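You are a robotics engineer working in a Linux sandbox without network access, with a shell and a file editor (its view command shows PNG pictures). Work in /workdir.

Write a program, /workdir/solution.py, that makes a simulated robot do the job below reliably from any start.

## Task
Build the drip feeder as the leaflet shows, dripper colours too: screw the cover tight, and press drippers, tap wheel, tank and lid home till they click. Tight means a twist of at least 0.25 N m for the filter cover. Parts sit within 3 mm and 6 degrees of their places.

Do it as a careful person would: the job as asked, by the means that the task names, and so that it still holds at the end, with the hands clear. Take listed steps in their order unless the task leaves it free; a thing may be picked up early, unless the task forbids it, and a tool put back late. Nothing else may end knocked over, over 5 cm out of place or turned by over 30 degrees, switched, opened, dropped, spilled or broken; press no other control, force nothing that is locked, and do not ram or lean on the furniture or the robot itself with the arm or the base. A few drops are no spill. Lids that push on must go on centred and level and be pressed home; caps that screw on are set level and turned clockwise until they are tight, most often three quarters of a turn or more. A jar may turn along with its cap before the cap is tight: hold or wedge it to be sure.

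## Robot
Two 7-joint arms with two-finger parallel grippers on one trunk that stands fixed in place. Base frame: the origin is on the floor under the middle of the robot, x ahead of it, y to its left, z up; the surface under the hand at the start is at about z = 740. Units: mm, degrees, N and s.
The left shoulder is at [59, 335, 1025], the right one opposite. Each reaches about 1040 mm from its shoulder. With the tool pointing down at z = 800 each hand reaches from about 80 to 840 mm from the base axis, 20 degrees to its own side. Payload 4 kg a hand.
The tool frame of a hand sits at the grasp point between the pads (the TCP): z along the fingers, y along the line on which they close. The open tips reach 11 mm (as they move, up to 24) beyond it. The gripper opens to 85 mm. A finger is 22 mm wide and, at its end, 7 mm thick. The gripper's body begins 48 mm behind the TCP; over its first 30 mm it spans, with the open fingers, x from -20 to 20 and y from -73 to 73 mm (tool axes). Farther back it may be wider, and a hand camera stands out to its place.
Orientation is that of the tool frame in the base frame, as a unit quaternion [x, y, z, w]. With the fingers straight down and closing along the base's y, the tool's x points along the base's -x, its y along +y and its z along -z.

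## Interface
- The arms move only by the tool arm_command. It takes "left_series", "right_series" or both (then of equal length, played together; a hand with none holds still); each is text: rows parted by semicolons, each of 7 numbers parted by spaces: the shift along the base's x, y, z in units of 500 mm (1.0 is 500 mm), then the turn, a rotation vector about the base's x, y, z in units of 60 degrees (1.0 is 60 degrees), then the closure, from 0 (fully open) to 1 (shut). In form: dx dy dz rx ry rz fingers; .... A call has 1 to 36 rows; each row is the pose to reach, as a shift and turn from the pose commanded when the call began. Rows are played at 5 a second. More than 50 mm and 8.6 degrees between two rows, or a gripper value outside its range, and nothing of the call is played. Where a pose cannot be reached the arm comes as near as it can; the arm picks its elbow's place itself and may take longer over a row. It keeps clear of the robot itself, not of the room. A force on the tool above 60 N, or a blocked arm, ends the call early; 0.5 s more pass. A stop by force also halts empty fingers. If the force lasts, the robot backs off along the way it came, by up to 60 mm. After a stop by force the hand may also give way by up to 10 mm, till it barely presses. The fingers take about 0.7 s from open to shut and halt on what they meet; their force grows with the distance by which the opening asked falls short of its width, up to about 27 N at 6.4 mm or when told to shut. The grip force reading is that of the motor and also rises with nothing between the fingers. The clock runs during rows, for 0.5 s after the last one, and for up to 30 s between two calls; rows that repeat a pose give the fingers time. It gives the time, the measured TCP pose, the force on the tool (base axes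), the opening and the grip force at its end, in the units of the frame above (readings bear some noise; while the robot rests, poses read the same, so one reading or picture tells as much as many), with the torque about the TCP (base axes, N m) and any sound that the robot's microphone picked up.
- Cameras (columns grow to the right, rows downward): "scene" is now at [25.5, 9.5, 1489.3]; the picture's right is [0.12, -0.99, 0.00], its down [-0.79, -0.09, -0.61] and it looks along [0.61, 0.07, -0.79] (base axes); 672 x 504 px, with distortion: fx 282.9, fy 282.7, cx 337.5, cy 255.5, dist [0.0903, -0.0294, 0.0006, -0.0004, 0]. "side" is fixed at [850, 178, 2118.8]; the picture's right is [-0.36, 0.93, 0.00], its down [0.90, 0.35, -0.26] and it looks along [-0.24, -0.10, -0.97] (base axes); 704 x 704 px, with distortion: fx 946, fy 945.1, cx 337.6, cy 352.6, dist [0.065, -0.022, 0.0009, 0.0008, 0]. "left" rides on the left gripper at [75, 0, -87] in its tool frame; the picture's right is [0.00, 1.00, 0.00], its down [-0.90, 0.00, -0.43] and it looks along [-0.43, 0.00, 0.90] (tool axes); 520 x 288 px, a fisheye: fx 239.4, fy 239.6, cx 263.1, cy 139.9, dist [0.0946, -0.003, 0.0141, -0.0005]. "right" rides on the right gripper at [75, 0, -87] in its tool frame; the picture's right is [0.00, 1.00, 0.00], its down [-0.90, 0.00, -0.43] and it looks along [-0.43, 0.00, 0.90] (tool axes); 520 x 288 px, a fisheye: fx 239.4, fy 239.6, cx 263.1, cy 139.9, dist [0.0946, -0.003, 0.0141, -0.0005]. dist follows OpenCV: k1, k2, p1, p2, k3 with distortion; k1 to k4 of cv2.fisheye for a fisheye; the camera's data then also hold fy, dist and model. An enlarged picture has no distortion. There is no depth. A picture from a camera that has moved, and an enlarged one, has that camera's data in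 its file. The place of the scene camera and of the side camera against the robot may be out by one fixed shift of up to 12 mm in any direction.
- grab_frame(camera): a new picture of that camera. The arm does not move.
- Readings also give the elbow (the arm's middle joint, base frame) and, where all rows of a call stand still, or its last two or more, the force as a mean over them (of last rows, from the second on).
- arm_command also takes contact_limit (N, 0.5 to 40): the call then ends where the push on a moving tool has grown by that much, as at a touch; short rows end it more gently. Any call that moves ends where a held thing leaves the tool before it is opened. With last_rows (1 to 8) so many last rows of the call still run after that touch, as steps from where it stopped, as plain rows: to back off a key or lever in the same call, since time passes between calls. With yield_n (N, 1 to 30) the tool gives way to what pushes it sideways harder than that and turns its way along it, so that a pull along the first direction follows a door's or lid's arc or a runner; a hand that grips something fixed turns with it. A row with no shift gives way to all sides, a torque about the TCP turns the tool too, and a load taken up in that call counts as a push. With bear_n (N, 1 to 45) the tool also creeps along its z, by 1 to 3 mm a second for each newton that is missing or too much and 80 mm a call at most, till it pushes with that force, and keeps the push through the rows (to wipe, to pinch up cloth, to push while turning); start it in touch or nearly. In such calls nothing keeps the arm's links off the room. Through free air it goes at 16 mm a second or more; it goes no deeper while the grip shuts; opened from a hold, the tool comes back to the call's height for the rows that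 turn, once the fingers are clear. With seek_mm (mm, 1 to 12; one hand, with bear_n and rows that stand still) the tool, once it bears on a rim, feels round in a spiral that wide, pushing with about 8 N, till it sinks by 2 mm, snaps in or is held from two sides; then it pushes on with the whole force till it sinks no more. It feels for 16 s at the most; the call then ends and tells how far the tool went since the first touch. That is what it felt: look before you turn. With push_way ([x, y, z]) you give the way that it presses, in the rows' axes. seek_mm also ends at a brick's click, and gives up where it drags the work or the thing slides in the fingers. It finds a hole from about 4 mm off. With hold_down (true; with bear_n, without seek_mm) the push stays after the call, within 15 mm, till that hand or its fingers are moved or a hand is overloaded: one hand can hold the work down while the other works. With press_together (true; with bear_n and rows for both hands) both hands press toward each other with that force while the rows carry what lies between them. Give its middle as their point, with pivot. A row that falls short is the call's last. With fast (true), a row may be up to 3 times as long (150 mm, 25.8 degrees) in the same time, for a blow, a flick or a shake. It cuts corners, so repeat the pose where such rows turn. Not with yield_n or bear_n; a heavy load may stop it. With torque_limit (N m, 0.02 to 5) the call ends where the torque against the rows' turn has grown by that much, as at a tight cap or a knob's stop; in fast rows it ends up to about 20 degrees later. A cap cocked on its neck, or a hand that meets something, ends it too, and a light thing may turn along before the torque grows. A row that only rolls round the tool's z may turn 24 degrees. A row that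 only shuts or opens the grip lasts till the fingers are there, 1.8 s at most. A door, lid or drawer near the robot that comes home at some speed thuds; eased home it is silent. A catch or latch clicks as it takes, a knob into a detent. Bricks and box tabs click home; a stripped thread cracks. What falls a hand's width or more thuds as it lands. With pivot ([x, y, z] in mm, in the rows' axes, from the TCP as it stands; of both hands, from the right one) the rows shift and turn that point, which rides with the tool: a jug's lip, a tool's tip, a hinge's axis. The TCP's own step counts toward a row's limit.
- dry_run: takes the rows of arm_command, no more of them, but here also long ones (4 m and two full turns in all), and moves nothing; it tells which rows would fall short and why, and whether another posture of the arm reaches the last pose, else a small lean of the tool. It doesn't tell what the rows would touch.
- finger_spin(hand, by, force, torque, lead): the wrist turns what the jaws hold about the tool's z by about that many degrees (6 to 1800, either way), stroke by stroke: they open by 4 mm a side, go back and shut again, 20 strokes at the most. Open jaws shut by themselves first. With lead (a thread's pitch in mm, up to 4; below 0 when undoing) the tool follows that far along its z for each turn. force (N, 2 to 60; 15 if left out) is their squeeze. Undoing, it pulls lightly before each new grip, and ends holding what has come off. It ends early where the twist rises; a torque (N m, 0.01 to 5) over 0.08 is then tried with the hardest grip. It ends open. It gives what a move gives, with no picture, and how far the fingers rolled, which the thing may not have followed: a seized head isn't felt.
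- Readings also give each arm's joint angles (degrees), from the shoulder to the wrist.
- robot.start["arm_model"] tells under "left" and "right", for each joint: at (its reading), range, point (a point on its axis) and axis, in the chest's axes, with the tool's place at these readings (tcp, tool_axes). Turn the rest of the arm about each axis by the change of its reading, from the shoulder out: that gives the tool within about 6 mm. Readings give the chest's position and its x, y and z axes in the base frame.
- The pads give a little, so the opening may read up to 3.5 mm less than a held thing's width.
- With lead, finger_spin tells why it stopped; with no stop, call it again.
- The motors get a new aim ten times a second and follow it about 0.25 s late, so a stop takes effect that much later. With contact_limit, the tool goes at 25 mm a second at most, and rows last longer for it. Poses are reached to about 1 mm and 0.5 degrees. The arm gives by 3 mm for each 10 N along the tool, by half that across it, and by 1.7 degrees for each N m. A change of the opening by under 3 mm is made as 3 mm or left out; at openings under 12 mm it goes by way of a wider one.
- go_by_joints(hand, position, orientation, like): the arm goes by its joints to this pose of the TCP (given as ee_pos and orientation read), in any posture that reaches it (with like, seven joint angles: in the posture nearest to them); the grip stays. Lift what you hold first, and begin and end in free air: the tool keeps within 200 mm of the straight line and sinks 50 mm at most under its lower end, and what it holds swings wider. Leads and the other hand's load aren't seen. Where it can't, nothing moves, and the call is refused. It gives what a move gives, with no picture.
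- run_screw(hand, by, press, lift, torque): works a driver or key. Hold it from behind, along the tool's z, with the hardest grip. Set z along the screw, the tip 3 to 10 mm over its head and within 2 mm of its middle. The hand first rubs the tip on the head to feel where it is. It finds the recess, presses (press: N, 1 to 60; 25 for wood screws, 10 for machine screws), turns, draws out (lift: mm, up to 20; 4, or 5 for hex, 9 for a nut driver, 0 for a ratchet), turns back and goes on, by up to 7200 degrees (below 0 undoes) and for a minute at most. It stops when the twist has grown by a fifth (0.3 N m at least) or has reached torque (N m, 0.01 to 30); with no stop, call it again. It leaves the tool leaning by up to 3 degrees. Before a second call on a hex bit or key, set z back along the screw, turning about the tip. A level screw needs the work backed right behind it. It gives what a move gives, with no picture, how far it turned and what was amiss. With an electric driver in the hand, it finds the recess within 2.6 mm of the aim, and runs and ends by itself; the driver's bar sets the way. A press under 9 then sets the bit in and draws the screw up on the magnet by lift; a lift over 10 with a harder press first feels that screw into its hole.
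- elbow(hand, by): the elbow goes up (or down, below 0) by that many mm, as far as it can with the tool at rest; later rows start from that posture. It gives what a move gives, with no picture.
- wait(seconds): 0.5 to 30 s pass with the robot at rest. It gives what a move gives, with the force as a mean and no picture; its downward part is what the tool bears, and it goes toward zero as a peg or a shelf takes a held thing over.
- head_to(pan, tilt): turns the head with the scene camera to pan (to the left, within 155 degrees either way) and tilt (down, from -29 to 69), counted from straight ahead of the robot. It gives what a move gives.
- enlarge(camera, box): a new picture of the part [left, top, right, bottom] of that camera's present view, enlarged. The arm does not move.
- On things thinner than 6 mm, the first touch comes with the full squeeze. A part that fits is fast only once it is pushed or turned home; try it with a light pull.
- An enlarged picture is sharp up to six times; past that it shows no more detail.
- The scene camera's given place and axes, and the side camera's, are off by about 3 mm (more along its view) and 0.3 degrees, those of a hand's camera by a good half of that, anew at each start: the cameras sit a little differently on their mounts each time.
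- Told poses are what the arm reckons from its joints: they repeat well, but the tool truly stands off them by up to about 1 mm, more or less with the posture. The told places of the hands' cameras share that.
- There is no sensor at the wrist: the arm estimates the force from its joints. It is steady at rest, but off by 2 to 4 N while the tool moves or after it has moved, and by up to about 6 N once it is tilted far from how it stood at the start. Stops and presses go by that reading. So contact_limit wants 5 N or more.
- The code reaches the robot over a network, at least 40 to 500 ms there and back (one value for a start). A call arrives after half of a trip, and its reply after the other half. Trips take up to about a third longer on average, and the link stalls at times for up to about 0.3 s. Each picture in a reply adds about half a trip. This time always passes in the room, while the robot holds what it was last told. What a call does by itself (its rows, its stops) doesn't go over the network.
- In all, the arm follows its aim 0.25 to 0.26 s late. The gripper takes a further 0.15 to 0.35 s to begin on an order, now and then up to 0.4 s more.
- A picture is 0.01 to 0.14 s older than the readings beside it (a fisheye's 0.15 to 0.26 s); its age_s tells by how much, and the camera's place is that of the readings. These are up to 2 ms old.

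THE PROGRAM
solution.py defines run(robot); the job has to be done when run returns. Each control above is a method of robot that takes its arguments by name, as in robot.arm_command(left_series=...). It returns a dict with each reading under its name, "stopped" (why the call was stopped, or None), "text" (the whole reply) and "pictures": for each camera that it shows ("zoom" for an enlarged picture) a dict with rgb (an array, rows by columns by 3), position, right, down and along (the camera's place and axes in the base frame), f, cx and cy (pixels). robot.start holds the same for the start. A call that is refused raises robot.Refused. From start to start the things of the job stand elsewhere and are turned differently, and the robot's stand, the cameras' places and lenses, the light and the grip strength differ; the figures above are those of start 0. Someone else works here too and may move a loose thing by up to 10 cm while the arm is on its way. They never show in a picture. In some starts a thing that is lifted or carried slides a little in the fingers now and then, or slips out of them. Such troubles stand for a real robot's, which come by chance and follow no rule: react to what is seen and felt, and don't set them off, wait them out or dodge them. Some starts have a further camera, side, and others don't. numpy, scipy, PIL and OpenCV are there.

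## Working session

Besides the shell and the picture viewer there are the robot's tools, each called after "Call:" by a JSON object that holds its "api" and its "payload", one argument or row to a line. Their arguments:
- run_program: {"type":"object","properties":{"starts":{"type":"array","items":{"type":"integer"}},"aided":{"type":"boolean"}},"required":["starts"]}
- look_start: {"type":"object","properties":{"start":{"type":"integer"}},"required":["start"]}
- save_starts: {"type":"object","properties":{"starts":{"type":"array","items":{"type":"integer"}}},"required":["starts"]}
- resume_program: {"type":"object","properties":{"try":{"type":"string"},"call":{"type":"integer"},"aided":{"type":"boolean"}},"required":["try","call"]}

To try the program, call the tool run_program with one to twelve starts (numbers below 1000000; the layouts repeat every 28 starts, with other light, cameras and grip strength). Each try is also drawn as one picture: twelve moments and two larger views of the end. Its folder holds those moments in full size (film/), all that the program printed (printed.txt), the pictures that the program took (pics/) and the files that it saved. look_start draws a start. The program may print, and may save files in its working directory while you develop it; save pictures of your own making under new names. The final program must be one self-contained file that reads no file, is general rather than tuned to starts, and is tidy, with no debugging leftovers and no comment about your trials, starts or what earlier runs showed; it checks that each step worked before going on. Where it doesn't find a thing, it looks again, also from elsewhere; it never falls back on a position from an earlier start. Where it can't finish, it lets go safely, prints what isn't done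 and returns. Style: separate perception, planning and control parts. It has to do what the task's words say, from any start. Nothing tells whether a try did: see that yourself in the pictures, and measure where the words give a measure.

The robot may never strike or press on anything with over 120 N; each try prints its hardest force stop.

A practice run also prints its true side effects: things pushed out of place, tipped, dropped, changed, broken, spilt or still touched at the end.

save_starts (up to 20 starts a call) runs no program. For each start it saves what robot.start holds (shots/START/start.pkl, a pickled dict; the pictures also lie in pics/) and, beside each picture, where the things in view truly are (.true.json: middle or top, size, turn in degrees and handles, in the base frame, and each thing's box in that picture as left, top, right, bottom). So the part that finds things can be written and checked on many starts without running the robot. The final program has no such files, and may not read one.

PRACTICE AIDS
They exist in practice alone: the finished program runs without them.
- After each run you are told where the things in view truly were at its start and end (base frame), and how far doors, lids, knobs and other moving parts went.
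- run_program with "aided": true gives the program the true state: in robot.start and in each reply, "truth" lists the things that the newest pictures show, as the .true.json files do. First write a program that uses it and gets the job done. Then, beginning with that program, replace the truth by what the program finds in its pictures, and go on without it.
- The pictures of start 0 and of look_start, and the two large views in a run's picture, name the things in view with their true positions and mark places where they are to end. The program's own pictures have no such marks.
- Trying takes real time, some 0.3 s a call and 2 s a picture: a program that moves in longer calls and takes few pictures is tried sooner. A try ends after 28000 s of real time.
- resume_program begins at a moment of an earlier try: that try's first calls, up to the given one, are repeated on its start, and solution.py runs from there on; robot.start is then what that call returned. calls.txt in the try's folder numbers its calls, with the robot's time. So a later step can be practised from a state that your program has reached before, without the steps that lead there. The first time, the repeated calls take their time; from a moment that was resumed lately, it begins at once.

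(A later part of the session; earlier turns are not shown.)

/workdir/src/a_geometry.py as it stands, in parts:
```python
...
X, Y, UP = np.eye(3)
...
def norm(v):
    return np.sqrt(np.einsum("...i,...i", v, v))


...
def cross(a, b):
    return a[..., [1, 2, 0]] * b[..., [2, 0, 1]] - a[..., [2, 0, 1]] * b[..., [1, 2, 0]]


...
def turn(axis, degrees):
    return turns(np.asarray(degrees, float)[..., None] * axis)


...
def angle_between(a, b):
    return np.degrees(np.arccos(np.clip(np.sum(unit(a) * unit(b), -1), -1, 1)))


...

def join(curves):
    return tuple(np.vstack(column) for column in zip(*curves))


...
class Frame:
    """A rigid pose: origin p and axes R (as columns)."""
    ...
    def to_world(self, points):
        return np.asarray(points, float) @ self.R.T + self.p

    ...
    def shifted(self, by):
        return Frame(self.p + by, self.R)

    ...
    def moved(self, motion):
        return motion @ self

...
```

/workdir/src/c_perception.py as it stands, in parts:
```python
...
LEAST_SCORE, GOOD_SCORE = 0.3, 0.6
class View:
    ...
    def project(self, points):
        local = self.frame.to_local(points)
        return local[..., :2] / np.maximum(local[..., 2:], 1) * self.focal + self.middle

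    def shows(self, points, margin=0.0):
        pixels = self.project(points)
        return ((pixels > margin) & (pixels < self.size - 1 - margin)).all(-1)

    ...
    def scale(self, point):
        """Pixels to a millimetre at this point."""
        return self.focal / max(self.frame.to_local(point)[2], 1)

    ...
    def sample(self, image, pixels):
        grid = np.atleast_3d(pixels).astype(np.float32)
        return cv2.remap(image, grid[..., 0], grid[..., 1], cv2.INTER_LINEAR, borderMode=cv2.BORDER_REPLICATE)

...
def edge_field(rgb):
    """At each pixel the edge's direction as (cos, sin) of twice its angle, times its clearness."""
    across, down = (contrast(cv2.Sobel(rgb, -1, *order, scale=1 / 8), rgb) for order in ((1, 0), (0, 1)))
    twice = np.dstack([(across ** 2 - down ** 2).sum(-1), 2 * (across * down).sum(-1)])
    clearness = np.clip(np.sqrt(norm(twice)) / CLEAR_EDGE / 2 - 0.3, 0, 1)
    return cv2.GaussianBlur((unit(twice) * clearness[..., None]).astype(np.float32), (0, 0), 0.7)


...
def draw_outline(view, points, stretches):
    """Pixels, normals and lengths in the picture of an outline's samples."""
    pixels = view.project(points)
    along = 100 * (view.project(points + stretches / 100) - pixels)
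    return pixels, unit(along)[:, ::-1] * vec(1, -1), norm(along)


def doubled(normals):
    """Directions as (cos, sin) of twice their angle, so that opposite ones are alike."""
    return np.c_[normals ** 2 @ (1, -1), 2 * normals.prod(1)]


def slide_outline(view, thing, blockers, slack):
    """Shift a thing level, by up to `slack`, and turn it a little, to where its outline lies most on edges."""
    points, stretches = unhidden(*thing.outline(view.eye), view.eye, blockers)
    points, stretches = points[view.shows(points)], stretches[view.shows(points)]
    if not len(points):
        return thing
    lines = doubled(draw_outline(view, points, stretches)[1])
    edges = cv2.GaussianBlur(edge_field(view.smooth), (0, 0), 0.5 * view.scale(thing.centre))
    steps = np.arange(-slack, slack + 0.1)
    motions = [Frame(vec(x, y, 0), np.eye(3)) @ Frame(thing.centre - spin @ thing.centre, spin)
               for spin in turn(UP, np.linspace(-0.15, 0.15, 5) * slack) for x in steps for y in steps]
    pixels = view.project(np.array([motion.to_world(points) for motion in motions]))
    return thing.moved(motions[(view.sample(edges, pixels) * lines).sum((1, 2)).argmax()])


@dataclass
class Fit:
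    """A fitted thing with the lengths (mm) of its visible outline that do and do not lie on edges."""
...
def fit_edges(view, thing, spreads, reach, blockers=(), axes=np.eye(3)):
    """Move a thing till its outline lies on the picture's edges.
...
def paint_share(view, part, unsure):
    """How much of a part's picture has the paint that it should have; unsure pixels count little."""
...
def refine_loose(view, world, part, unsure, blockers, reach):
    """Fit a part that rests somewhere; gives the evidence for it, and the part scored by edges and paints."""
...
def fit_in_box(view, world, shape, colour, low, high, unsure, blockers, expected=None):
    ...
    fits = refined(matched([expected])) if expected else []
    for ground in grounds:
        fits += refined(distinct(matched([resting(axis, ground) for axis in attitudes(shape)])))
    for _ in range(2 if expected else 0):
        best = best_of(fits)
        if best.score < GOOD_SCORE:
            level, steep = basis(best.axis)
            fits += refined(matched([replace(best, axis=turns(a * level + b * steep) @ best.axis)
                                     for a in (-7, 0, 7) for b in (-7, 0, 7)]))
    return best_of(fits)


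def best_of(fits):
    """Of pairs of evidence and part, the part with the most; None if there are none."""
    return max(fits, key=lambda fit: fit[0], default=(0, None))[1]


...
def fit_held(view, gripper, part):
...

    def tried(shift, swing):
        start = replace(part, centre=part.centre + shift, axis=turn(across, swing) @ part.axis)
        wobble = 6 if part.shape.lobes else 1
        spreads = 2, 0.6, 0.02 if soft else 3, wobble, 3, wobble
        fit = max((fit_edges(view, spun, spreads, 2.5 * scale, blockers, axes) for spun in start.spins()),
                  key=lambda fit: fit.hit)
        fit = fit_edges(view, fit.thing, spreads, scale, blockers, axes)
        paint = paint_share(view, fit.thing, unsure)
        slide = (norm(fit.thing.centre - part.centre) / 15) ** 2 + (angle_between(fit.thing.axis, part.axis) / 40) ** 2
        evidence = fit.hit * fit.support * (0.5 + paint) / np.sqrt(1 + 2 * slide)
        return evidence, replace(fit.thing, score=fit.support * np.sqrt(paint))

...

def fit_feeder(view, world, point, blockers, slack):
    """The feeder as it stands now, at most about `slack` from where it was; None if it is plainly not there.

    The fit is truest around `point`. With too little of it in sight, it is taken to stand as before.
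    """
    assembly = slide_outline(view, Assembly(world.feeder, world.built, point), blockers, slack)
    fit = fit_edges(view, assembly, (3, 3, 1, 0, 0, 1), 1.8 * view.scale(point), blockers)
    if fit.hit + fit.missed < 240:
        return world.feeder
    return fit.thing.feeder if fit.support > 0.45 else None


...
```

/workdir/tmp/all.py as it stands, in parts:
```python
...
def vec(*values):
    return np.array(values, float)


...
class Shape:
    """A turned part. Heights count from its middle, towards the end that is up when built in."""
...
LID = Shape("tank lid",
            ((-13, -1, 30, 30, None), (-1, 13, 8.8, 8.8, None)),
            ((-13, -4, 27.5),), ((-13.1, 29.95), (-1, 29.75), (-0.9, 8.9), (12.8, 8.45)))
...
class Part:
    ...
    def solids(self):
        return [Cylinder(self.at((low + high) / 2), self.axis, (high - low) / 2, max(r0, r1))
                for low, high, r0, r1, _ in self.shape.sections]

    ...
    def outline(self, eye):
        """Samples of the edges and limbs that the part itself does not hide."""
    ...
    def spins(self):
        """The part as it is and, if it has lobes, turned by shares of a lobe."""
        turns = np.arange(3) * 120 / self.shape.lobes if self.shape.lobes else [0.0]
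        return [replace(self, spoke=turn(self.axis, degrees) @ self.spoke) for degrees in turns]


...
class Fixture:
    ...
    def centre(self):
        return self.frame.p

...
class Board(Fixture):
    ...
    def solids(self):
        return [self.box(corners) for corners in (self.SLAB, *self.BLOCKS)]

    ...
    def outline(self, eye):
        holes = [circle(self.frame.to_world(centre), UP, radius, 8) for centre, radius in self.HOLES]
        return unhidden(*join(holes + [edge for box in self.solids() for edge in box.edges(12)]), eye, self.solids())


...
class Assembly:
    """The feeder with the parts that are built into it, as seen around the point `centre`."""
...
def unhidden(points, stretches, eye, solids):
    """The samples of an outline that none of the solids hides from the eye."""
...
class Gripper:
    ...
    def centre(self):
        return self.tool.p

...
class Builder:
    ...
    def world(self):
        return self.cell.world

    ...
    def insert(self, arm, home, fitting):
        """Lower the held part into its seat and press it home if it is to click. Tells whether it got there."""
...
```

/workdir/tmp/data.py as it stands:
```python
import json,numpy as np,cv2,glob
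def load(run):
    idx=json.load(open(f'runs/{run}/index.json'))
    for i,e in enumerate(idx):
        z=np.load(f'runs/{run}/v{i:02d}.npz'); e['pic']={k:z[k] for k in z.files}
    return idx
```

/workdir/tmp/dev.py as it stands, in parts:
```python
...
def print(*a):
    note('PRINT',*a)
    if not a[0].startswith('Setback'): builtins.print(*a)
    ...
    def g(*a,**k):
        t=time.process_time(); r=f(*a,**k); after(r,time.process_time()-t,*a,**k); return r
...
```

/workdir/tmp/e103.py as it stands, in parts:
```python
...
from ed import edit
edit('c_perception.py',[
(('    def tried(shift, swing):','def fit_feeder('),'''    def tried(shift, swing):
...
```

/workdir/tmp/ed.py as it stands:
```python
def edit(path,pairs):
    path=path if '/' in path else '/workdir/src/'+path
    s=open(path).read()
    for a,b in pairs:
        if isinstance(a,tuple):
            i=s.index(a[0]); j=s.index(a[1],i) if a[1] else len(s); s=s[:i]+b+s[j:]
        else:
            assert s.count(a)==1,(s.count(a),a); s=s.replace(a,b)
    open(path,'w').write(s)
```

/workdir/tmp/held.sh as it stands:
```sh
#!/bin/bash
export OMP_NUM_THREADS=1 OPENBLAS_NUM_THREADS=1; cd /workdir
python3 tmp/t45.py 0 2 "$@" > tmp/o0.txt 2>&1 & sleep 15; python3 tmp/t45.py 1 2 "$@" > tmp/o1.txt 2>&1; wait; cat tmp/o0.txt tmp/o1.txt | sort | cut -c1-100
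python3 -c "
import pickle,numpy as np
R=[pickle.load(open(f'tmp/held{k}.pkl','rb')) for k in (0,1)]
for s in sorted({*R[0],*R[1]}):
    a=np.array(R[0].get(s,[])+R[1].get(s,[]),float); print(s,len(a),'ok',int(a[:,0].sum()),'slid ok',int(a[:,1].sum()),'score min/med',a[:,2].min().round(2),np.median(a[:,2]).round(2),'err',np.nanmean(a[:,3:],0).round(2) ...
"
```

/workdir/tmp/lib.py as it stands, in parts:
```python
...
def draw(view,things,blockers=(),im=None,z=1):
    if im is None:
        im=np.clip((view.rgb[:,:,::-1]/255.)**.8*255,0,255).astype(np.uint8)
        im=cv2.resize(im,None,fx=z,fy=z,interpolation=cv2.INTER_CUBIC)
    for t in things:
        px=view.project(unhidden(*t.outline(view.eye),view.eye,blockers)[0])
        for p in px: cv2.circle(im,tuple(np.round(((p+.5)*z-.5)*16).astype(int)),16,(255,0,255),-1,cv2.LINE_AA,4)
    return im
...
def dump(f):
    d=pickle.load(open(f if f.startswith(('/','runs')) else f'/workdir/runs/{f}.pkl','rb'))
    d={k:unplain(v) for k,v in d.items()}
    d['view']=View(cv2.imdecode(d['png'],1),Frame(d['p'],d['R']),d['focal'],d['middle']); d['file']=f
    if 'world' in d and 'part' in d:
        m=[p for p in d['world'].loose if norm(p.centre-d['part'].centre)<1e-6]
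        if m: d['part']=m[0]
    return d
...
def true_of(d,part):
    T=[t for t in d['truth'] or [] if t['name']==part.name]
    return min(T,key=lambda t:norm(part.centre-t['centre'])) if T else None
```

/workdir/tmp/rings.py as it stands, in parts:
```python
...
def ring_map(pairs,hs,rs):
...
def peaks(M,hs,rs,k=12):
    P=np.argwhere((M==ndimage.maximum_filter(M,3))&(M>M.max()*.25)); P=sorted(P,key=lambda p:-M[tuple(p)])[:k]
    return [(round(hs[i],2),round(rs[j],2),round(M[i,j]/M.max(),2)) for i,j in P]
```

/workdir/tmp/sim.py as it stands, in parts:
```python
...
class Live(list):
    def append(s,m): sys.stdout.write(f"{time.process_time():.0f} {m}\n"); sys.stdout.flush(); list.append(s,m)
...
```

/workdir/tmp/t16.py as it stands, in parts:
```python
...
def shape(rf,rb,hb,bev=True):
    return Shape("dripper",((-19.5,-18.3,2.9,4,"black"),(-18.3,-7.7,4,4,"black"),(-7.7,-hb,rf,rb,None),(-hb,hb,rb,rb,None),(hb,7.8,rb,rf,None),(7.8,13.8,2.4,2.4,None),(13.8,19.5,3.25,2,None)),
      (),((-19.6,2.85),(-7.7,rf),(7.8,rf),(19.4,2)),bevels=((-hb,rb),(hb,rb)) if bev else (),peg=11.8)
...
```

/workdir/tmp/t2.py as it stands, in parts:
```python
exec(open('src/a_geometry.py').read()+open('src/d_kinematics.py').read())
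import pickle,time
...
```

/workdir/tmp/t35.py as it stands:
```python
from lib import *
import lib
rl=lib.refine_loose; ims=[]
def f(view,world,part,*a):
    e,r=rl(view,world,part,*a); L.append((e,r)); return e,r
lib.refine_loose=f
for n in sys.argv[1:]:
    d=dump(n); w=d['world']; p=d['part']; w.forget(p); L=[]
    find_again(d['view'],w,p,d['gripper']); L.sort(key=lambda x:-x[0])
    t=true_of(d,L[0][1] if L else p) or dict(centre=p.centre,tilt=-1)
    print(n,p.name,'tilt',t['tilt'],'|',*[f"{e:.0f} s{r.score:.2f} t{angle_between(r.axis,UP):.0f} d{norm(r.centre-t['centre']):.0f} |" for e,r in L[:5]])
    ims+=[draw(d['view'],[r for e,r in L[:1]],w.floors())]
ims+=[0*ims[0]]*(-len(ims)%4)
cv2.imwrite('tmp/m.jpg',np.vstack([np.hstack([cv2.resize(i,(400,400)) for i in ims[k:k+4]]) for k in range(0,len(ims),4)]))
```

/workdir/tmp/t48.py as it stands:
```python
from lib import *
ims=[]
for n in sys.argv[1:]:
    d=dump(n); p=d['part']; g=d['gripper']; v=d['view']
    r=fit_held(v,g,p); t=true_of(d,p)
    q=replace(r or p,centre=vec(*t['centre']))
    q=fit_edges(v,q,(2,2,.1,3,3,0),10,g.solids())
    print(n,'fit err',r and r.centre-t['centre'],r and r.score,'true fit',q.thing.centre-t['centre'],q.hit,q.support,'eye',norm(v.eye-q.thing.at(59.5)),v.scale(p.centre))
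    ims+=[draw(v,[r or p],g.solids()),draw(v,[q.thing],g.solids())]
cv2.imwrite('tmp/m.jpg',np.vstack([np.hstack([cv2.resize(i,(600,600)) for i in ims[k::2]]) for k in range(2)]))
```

View /workdir/tmp/m.jpg

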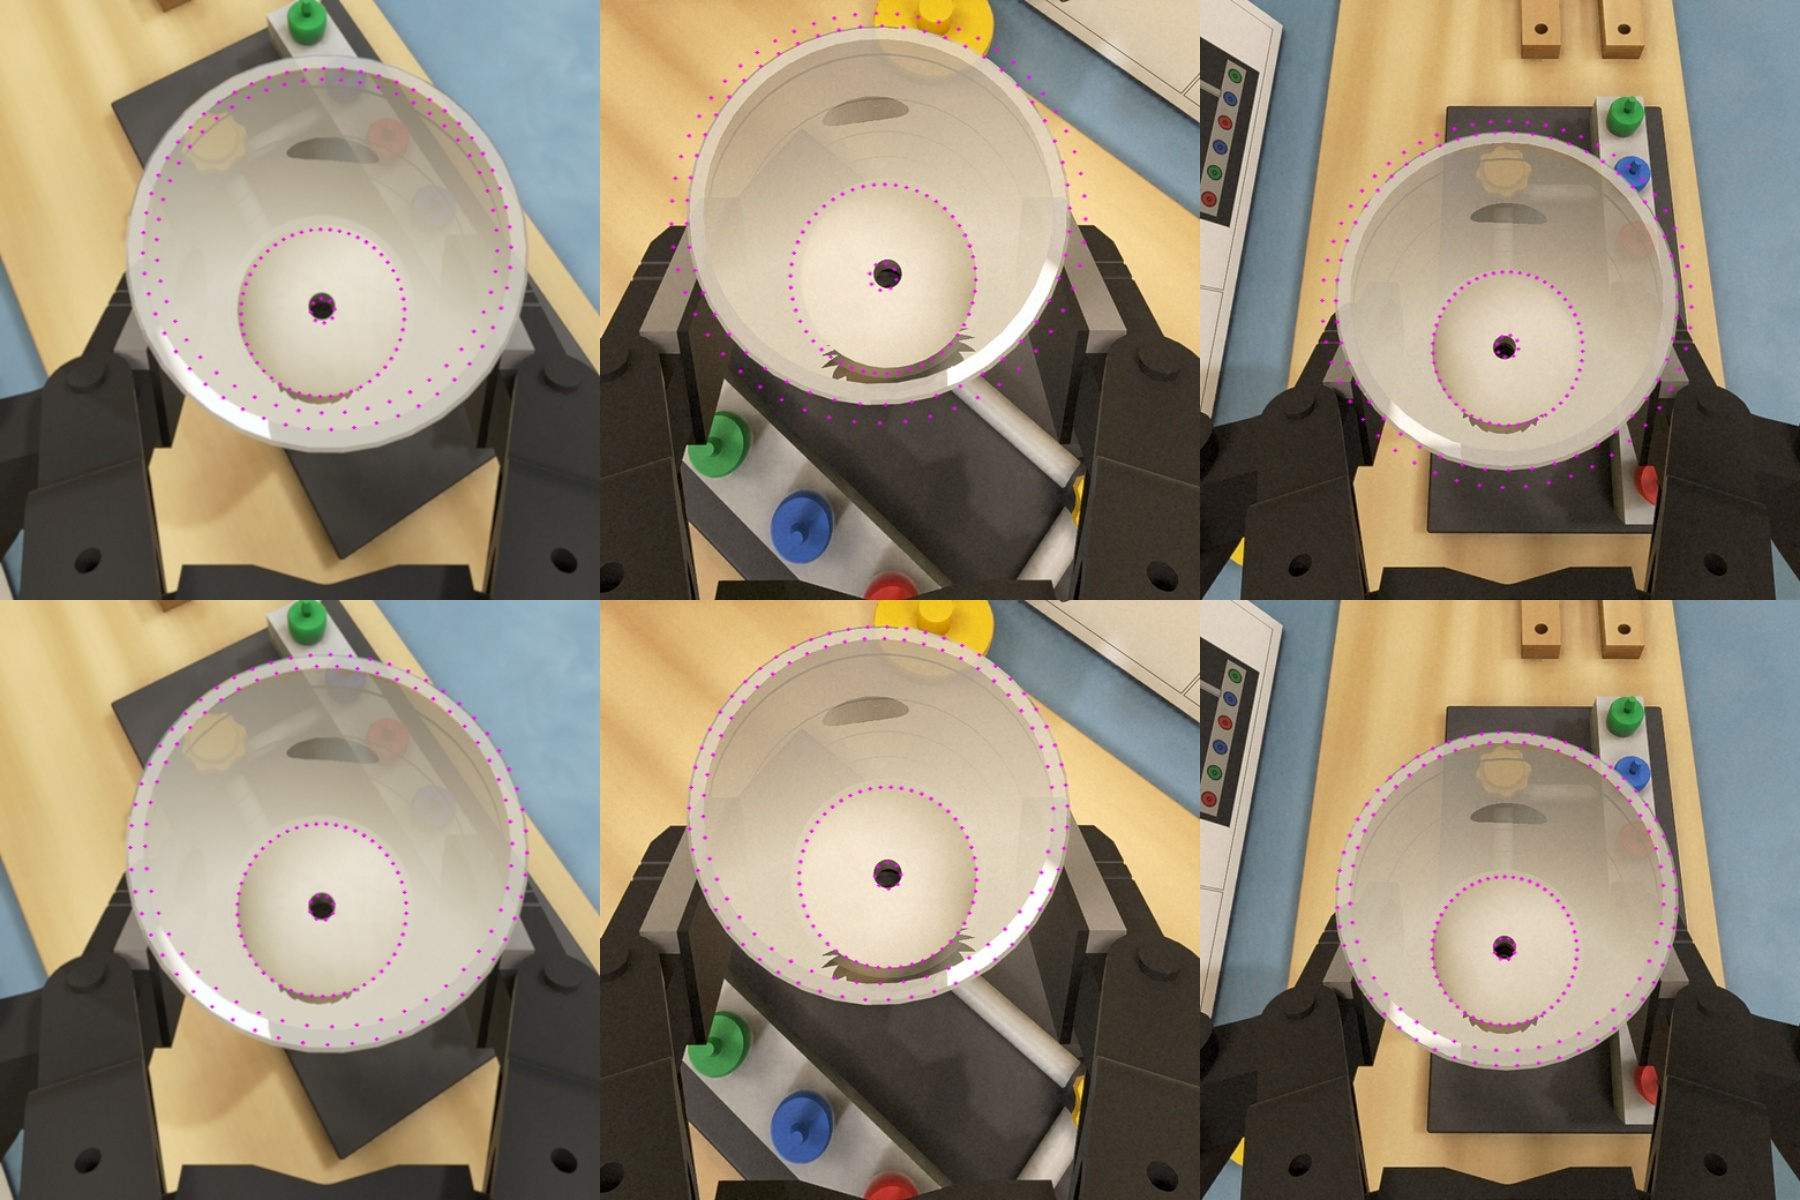

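```bash
cd /workdir && export OMP_NUM_THREADS=1 OPENBLAS_NUM_THREADS=1 && cat > tmp/e104.py <<'EOF'
import sys; sys.path.insert(0,'/workdir/tmp')
from ed import edit
edit('a_geometry.py',[
('def join(curves):','''def lattice(first, second, step):
    """Points `step` apart all over the parallelogram that reaches out by both vectors, either way."""
    a, b = (np.outer(np.linspace(-1, 1, 2 * round(norm(reach) / step) + 1), reach) for reach in (first, second))
    return (a[:, None] + b).reshape(-1, 3)


def join(curves):'''),
])
edit('c_perception.py',[
(('def slide_outline(','@dataclass\nclass Fit'),'''def slide_outline(view, thing, blockers, shifts, spins):
    """Move a thing by the one of the shifts and the one of the spins that put its outline most on edges."""
    points, stretches = unhidden(*thing.outline(view.eye), view.eye, blockers)
    points, stretches = points[view.shows(points)], stretches[view.shows(points)]
    if not len(points):
        return thing
    lines = doubled(draw_outline(view, points, stretches)[1])
    edges = cv2.GaussianBlur(edge_field(view.smooth), (0, 0), 0.5 * view.scale(thing.centre))
    motions = [Frame(thing.centre - spin @ thing.centre, spin) for spin in spins]
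    merits = np.array([(view.sample(edges, view.project(motion.to_world(points) + shifts[:, None])) * lines).sum((1, 2))
                       for motion in motions])
    spin, shift = np.unravel_index(merits.argmax(), merits.shape)
    return thing.moved(motions[spin].shifted(shifts[shift]))


'''),
('''    assembly = slide_outline(view, Assembly(world.feeder, world.built, point), blockers, slack)
''','''    assembly = slide_outline(view, Assembly(world.feeder, world.built, point), blockers,
                             lattice(slack * X, slack * Y, 1), turn(UP, np.linspace(-0.15, 0.15, 5) * slack))
'''),
(('    def tried(shift, swing):','def fit_feeder('),'''    def tried(start, reach=2.5):
        wobble = 6 if part.shape.lobes else 1
        spreads = 2, 0.6, 0.02 if soft else 3, wobble, 3, wobble
        fit = max((fit_edges(view, spun, spreads, reach * scale, blockers, axes) for spun in start.spins()),
                  key=lambda fit: fit.hit)
        fit = fit_edges(view, fit.thing, spreads, scale, blockers, axes)
        paint = paint_share(view, fit.thing, unsure)
        slide = (norm(fit.thing.centre - part.centre) / 15) ** 2 + (angle_between(fit.thing.axis, part.axis) / 40) ** 2
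        evidence = fit.hit * fit.support * (0.5 + paint) / np.sqrt(1 + 2 * slide)
        return evidence, replace(fit.thing, score=fit.support * np.sqrt(paint))

    evidence, found = tried(part)
    fits = [(1.1 * evidence, found)]
    if found.score < GOOD_SCORE or norm(found.centre - part.centre) > 2.5:
        swung = [replace(part, axis=turn(across, swing) @ part.axis) for swing in (0.0, 15.0, -15.0, 32.0, -32.0)]
        fits += [tried(replace(start, centre=part.centre + shift * axes[:, 0])) for shift in (0, 4, -4, 8, -8) for start in swung]
        if part.shape.long:
            shifts = lattice(0.4 * part.shape.half * part.axis, 8 * cross(across, part.axis), 1)
            fits += [tried(slide_outline(view, start, blockers, shifts, turn(across, np.arange(-7.0, 7.1))), 1.2) for start in swung[:3]]
    found = best_of(fits)
    return replace(found, squash=np.zeros(3)) if found.score > LEAST_SCORE else None


'''),
])
EOF
python3 tmp/e104.py; time python3 tmp/t48.py 018_start10/d096 018_start2/d096 018_start2/d101; tmp/held.sh
```

```text
018_start10/d096 fit err [ 1.05 -0.02  0.03] 0.7148811370894489 true fit [ 1.05 -0.02  0.01] 573.1469771765537 0.8204568628285855 eye 80.79849888353505 3.7230242270935183
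018_start2/d096 fit err [-0.46  0.2   3.97] 0.3278485914050555 true fit [-0.46  0.51 -0.13] 552.1094511329644 0.8351883651768217 eye 97.15986686912822 4.318525891920301
018_start2/d101 fit err [0.07 0.81 0.41] 0.586007460222677 true fit [ 0.11  0.64 -0.09] 584.1792821468744 0.8379285422410782 eye 80.95977028304934 3.2145694402239773
  slid 018_start11/d056 tap wheel [ 2.49 99.    0.36]
  slid 018_start11/d078 tap wheel [ 1.8 99.   0.6]
  slid 018_start11/d133 filter cover [ 6.63 15.44  0.5 ]
  slid 018_start2/d096 feed tank None
  slid 018_start3/d050 tap wheel [3.68 3.48 0.69]
BAD 018_start11/d056 tap wheel [ 2.45 99.    0.38]
BAD 018_start11/d078 tap wheel [ 1.49 99.    0.65]
BAD 018_start2/d096 feed tank [4.01 0.53 0.33]
BAD 018_start9/d099 tank lid [3.63 3.46 0.59]
dripper 49 ok 49 slid ok 49 score min/med 0.5 0.79 err [1.42 0.71]
feed tank 19 ok 18 slid ok 18 score min/med 0.33 0.7 err [1.54 0.38]
filter cover 15 ok 15 slid ok 14 score min/med 0.47 0.54 err [1.63 0.72]
filter screen 14 ok 14 slid ok 14 score min/med 0.5 0.66 err [1.21 0.28]
orange seal 16 ok 16 slid ok 16 score min/med 0.52 0.63 err [1.47 0.48]
tank lid 14 ok 13 slid ok 14 score min/med 0.5 0.57 err [1.32 1.39]
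tap wheel 16 ok 14 slid ok 13 score min/med 0.38 0.75 err [1.9  0.79]
real	0m7.814s
user	0m7.498s
sys	0m0.349s
```

```bash
cd /workdir && export OMP_NUM_THREADS=1 OPENBLAS_NUM_THREADS=1 && cat > tmp/e105.py <<'EOF'
import sys; sys.path.insert(0,'/workdir/tmp')
from ed import edit
edit('c_perception.py',[
('''                                     for a in (-7, 0, 7) for b in (-7, 0, 7)]))
''','''                                     for a in (-7, 0, 7) for b in (-7, 0, 7)]))
            shifts = lattice(0.4 * shape.half * best.axis, 5 * level, 1)
            slid = slide_outline(view, best, blockers, shifts, turn(level, np.arange(-4.0, 4.1)))
            fits.append(refine_loose(view, world, slid, unsure, blockers, scale))
'''),
])
EOF
python3 tmp/e105.py; python3 tmp/t35.py 018_start2/d095 018_start3/d097 018_start17/d115; cat tmp/t46.py; cat tmp/rings.py | head -50
```

```text
018_start2/d095 feed tank tilt 97 | 935 s0.73 t97 d1 | 631 s0.59 t97 d5 | 599 s0.59 t99 d3 | 334 s0.42 t98 d8 | 292 s0.40 t99 d11 |
018_start3/d097 feed tank tilt 90 | 717 s0.57 t90 d5 | 716 s0.58 t90 d4 | 704 s0.58 t90 d5 | 682 s0.57 t90 d5 | 676 s0.56 t90 d5 |
018_start17/d115 feed tank tilt 97 | 742 s0.68 t97 d2 | 300 s0.40 t85 d15 | 149 s0.29 t90 d16 | 88 s0.20 t90 d4 | 45 s0.16 t104 d43 |
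from rings import *
F=[f for f,s in pickle.load(open('tmp/heldlist.pkl','rb')) if s==sys.argv[1]]
pairs=[];ims=[]
for f in F:
    d=dump(f); p=d['part']; g=d['gripper']; v=d['view']; t=true_of(d,p); r=fit_held(v,g,p)
    if r is None: continue
    a=angle_between(v.eye-r.centre,r.axis); ok=norm(r.centre-t['centre'])<3 and abs(angle_between(r.axis,UP)-t['tilt'])<1.6
    print(f[5:-4],round(a),ok,round(r.score,2),end='; ')
    if ok and a<float(sys.argv[2]): pairs.append((v,r)); ims.append(cv2.resize(draw(v,[r],g.solids()),(450,450)))
for hs,rs in eval(sys.argv[3]):
    M=ring_map(pairs,hs,rs); print('\n',[tuple(map(float,x)) for x in peaks(M,hs,rs,8)])
ims=(ims+[0*ims[0]]*8)[:8]
cv2.imwrite('tmp/m.jpg',np.vstack([np.hstack(ims[:4]),np.hstack(ims[4:])]))
# rings.py: edge strength over (height, radius) of circles round a fitted part's axis, summed over views
from lib import *
def ring_map(pairs,hs,rs):
    M=np.zeros((len(hs),len(rs)))
    for view,part in pairs:
        E=edge_field(view.smooth)
        g=np.dstack([norm(contrast(cv2.Sobel(view.smooth,-1,*o,scale=1/8),view.smooth)) for o in((1,0),(0,1))]); G=np.minimum(norm(g),.04).astype(np.float32)
        for i,h in enumerate(hs):
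            for j,r in enumerate(rs):
                pts,st=circle(part.at(h),part.axis,r,72); px,n,l=draw_outline(view,pts,st)
                M[i,j]+=((view.sample(E,px[None])[0]*doubled(n)).sum(1)*view.sample(G,px[None])[0]).mean()
    return M
def peaks(M,hs,rs,k=12):
    P=np.argwhere((M==ndimage.maximum_filter(M,3))&(M>M.max()*.25)); P=sorted(P,key=lambda p:-M[tuple(p)])[:k]
    return [(round(hs[i],2),round(rs[j],2),round(M[i,j]/M.max(),2)) for i,j in P]
```

```bash
cd /workdir && export OMP_NUM_THREADS=1 OPENBLAS_NUM_THREADS=1 && cat > tmp/t49.py <<'EOF'
from rings import *
pairs=[]; ims=[]
for f in sorted(glob.glob('runs/01[6-8]_start*/d*.pkl')):
    d=pickle.load(open(f,'rb'))
    if d['tag'] not in('held','again') or d['part'][1]!='tank lid': continue
    d=dump(f); p=d['part']; g=d['gripper']; v=d['view']; t=true_of(d,p)
    if t is None or t['tilt']>0: continue
    r=fit_edges(v,replace(p,centre=vec(*t['centre']),axis=UP),(1.5,1.5,.5,0,0,0),2*v.scale(p.centre),g.solids())
    pairs.append((v,r.thing)); print(d['tag'],round(angle_between(v.eye-p.centre,UP)),round(r.support,2),(r.thing.centre-t['centre']).round(1),end='; ')
    if len(ims)<8 and len(pairs)%3==1: ims.append(cv2.resize(draw(v,[r.thing],g.solids()),(450,450)))
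for hs,rs in ((np.arange(-15,2,.25),np.arange(27.5,32,.15)),(np.arange(-4,15,.25),np.arange(6.5,10.5,.15))):
    M=ring_map(pairs,hs,rs); print('\n',[tuple(map(float,x)) for x in peaks(M,hs,rs,8)])
ims=(ims+[0*ims[0]]*8)[:8]
cv2.imwrite('tmp/m.jpg',np.vstack([np.hstack(ims[:4]),np.hstack(ims[4:])]))
EOF
python3 tmp/t49.py
```

```text
again 13 0.74 [-0.3  1.6 -0.1]; held 24 0.62 [ 0.5  1.7 -0.1]; again 13 0.78 [-0.5  1.8 -0.2]; again 4 0.78 [0.9 0.6 0.7]; held 16 0.75 [0.1 1.1 0.6]; again 13 0.65 [ 0.3  2.1 -0.4]; held 25 0.57 [-0.1  2.  -0.2]; again 13 0.7 [ 1.7  0.3 -0.5]; held 24 0.65 [ 1.3 -0.7 -0. ]; again 22 0.72 [-0.5 -0.  -0.5]; held 33 0.52 [-1.  -0.3 -0.3]; again 12 0.71 [ 0.4  1.5 -0.4]; again 22 0.67 [-0.8 -1.1 -0.5]; held 33 0.64 [-0.8 -1.3 -0.1]; again 13 0.69 [-0.4 -0.3 -0.3]; held 24 0.65 [-0.7  0.4 -0.2]; again 13 0.75 [ 0.9  1.2 -0.3]; again 13 0.61 [-1.1 -1.8 -0.5]; held 25 0.61 [-1.4 -1.3 -0.4]; again 13 0.63 [-0.2  0.1 -0.4]; again 22 0.67 [-1.  -0.6 -0.7]; again 12 0.69 [ 0.5  1.3 -0.5]; held 23 0.72 [ 0.6  0.7 -0.2]; held 24 0.68 [ 0.2  0.6 -0.2]; 
 [(-2.0, 30.05, 1.0)]

 [(13.5, 8.15, 1.0), (11.25, 9.05, 0.72), (-0.5, 9.05, 0.67), (0.0, 9.2, 0.67), (4.5, 9.95, 0.53), (7.5, 9.35, 0.49)]
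```

View /workdir/tmp/m.jpg

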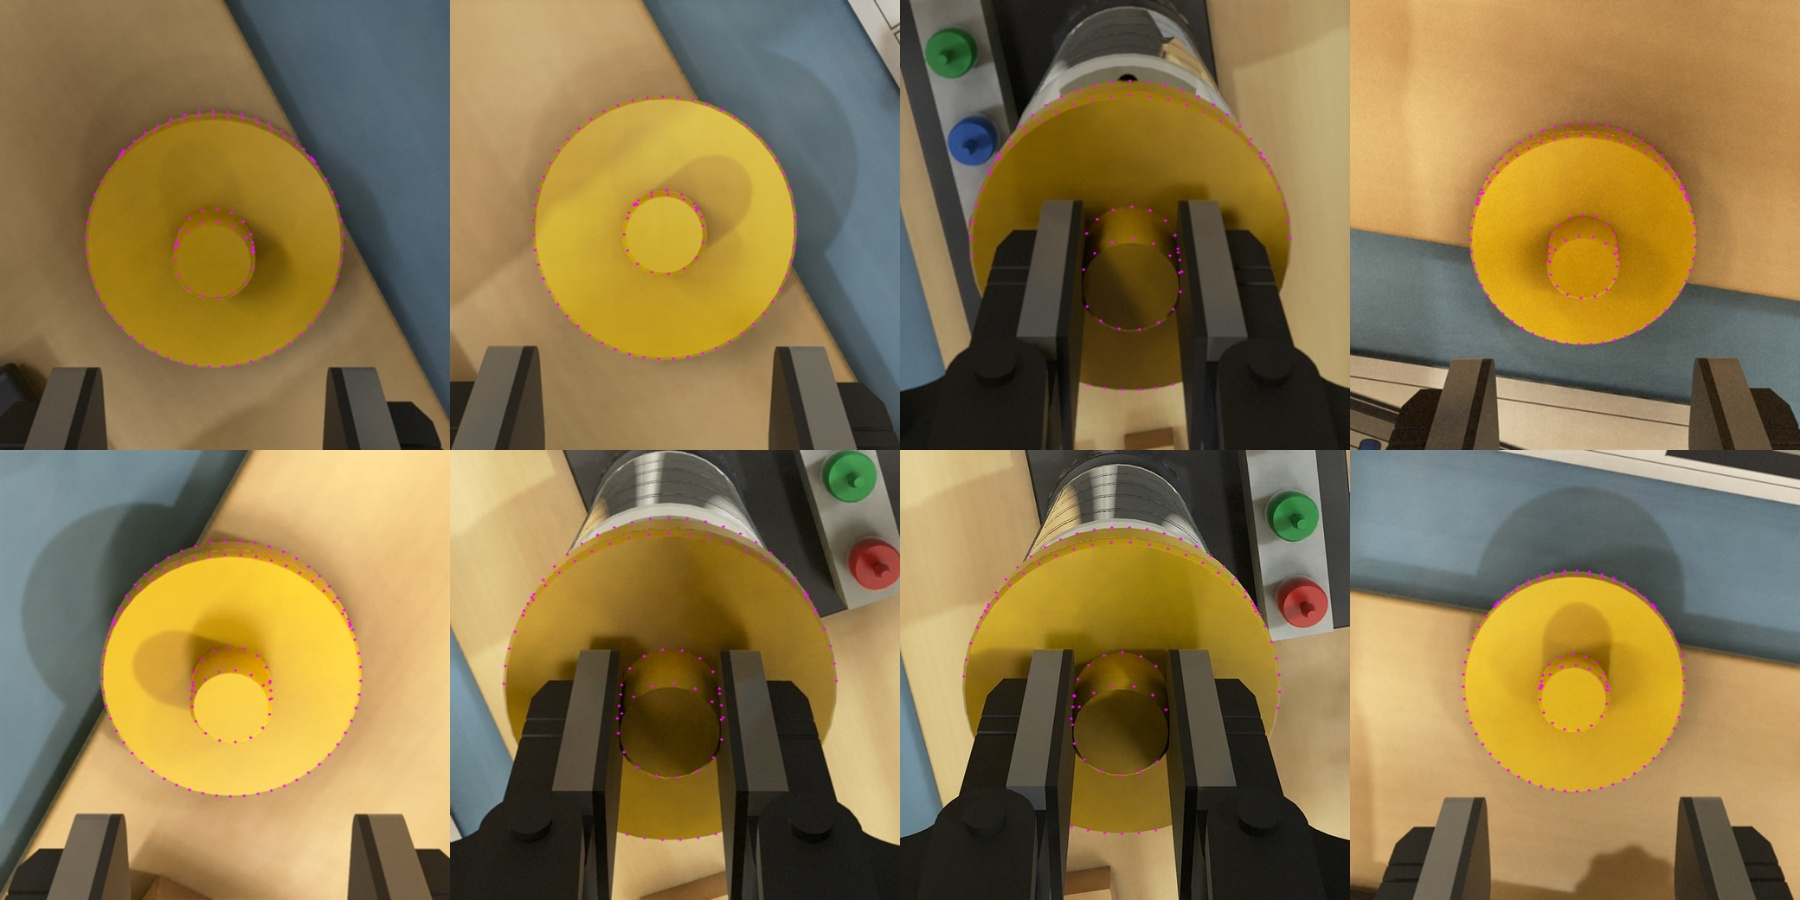

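```bash
cd /workdir && export OMP_NUM_THREADS=1 OPENBLAS_NUM_THREADS=1 && cat > tmp/t50.py <<'EOF'
from rings import *
import lib
V=[]
for f in sorted(glob.glob('runs/01[6-8]_start*/d*.pkl')):
    d=pickle.load(open(f,'rb'))
    if d['tag'] not in('held','again') or d['part'][1]!='tank lid': continue
    d=dump(f); p=d['part']; g=d['gripper']; v=d['view']; t=true_of(d,p)
    if t is None or t['tilt']>0: continue
    r=fit_edges(v,replace(p,centre=vec(*t['centre']),axis=UP),(1.5,1.5,.5,0,0,0),2*v.scale(p.centre),g.solids())
    V.append((v,replace(r.thing,centre=vec(*r.thing.centre[:2],t['centre'][2])),g))
def shape(x):
    return Shape('tank lid',((-13,x[2],x[1],x[3],None),(x[2],13,x[5],x[7],None)),((-13,-4,27.5),),((x[0],x[1]),(x[2],x[3]),(x[4],x[5]),(x[6],x[7])))
def merit(x):
    s=shape(x); F=[fit_edges(v,replace(p,shape=s),(1,1,.3,0,0,0),v.scale(p.centre),g.solids()) for v,p,g in V]
    return np.mean([f.hit for f in F]),np.mean([f.support for f in F])
x=vec(-13.1,29.95,-1,29.9,-0.9,8.9,12.8,8.45); best=merit(x); print(best)
for step in (1,.5,.25):
  for rep in range(2):
    for i in range(8):
        for s in (1,-1):
            y=x.copy(); y[i]+=s*step*(1 if i%2==0 else .4); m=merit(y)
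            if m[0]>best[0]: x,best=y,m; break
    print(x,best,flush=True)
EOF
time python3 tmp/t50.py
```

```text
(np.float64(205.74191162098865), np.float64(0.668860627410071))
[-12.1   29.55  -2.    29.9    0.1    8.9   13.8    8.05] (np.float64(251.97769588227553), np.float64(0.8344210044552259))
[-13.1   29.55  -2.    29.9    0.1    8.9   13.8    8.05] (np.float64(252.02875613821934), np.float64(0.8350479216355918))
[-12.6   29.75  -1.5   29.9   -0.4    8.9   13.8    7.85] (np.float64(264.5479236633004), np.float64(0.8608434687555558))
[-12.1   29.75  -1.5   29.9    0.1    8.9   13.8    7.85] (np.float64(266.6255657946602), np.float64(0.8664900467515365))
[-11.85  29.75  -1.5   29.9   -0.15   8.9   13.8    7.95] (np.float64(269.14990611276386), np.float64(0.8768582823040226))
[-11.85  29.75  -1.5   29.9   -0.15   8.9   13.8    7.95] (np.float64(269.14990611276386), np.float64(0.8768582823040226))
real	0m24.733s
user	0m23.214s
sys	0m0.676s
```

```bash
cd /workdir && export OMP_NUM_THREADS=1 OPENBLAS_NUM_THREADS=1 && sed -i '/^def shape(x)/,$d' tmp/t50.py && cat >> tmp/t50.py <<'EOF'
def merit(s):
    F=[fit_edges(v,replace(p,shape=s),(1,1,.3,0,0,0),v.scale(p.centre),g.solids()) for v,p,g in V]
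    G=[fit_edges(v,replace(p,shape=s),(2,2,3,3,3,0),v.scale(p.centre),g.solids()) for v,p,g in V]
    return np.array([np.mean([f.hit for f in F]),np.mean([f.support for f in F]),np.mean([angle_between(f.thing.axis,UP) for f in G]),np.mean([f.thing.centre[2]-p.centre[2] for f,(v,p,g) in zip(G,V)])])
def mk(rings,bevels): return Shape('tank lid',((-13,-12,29,30,None),(-12,-2,30,30,None),(-2,-1,30,29,None),(-1,12,9,9,None),(12,13,9,8,None)),((-13,-4,27.5),),rings,bevels)
print('old',merit(LID))
for rings,bev in [(((-12,29.95),(-1,29),(-.9,9.05),(13,8)),((-2,30),(12,9))),
   (((-12,29.95),(-2,30),(-.9,9.05),(13,8)),((12,9),)),
   (((-12,29.95),(-2,30),(-1,29),(-.9,9.05),(13,8)),((12,9),)),
   (((-12,29.95),(-2,30),(-.9,9.05),(13,8),(12,9)),()),
   (((-12,29.95),(-2,30),(-.9,9.05),(13,8)),()),
   (((-12.9,29.95),(-2,30),(-.9,9.05),(13,8)),((12,9),)),
   ]: print(rings,bev,merit(mk(rings,bev)))
x=[-11.85,29.75,-1.5,29.9,-0.15,8.9,13.8,7.95]
print(merit(Shape('tank lid',((-13,x[2],x[1],x[3],None),(x[2],13,x[5],x[7],None)),((-13,-4,27.5),),((x[0],x[1]),(x[2],x[3]),(x[4],x[5]),(x[6],x[7])))))
EOF
python3 tmp/t50.py
```

```text
old [201.94   0.66   1.35  -0.49]
((-12, 29.95), (-1, 29), (-0.9, 9.05), (13, 8)) ((-2, 30), (12, 9)) [314.91   0.73   0.43   0.31]
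((-12, 29.95), (-2, 30), (-0.9, 9.05), (13, 8)) ((12, 9),) [287.2    0.85   0.36  -0.12]
((-12, 29.95), (-2, 30), (-1, 29), (-0.9, 9.05), (13, 8)) ((12, 9),) [353.82   0.73   0.47   0.45]
((-12, 29.95), (-2, 30), (-0.9, 9.05), (13, 8), (12, 9)) () [294.81   0.82   0.4   -0.15]
((-12, 29.95), (-2, 30), (-0.9, 9.05), (13, 8)) () [261.97   0.86   0.48  -0.1 ]
((-12.9, 29.95), (-2, 30), (-0.9, 9.05), (13, 8)) ((12, 9),) [285.21   0.85   0.36  -0.28]
[269.15   0.88   0.79  -0.18]
```

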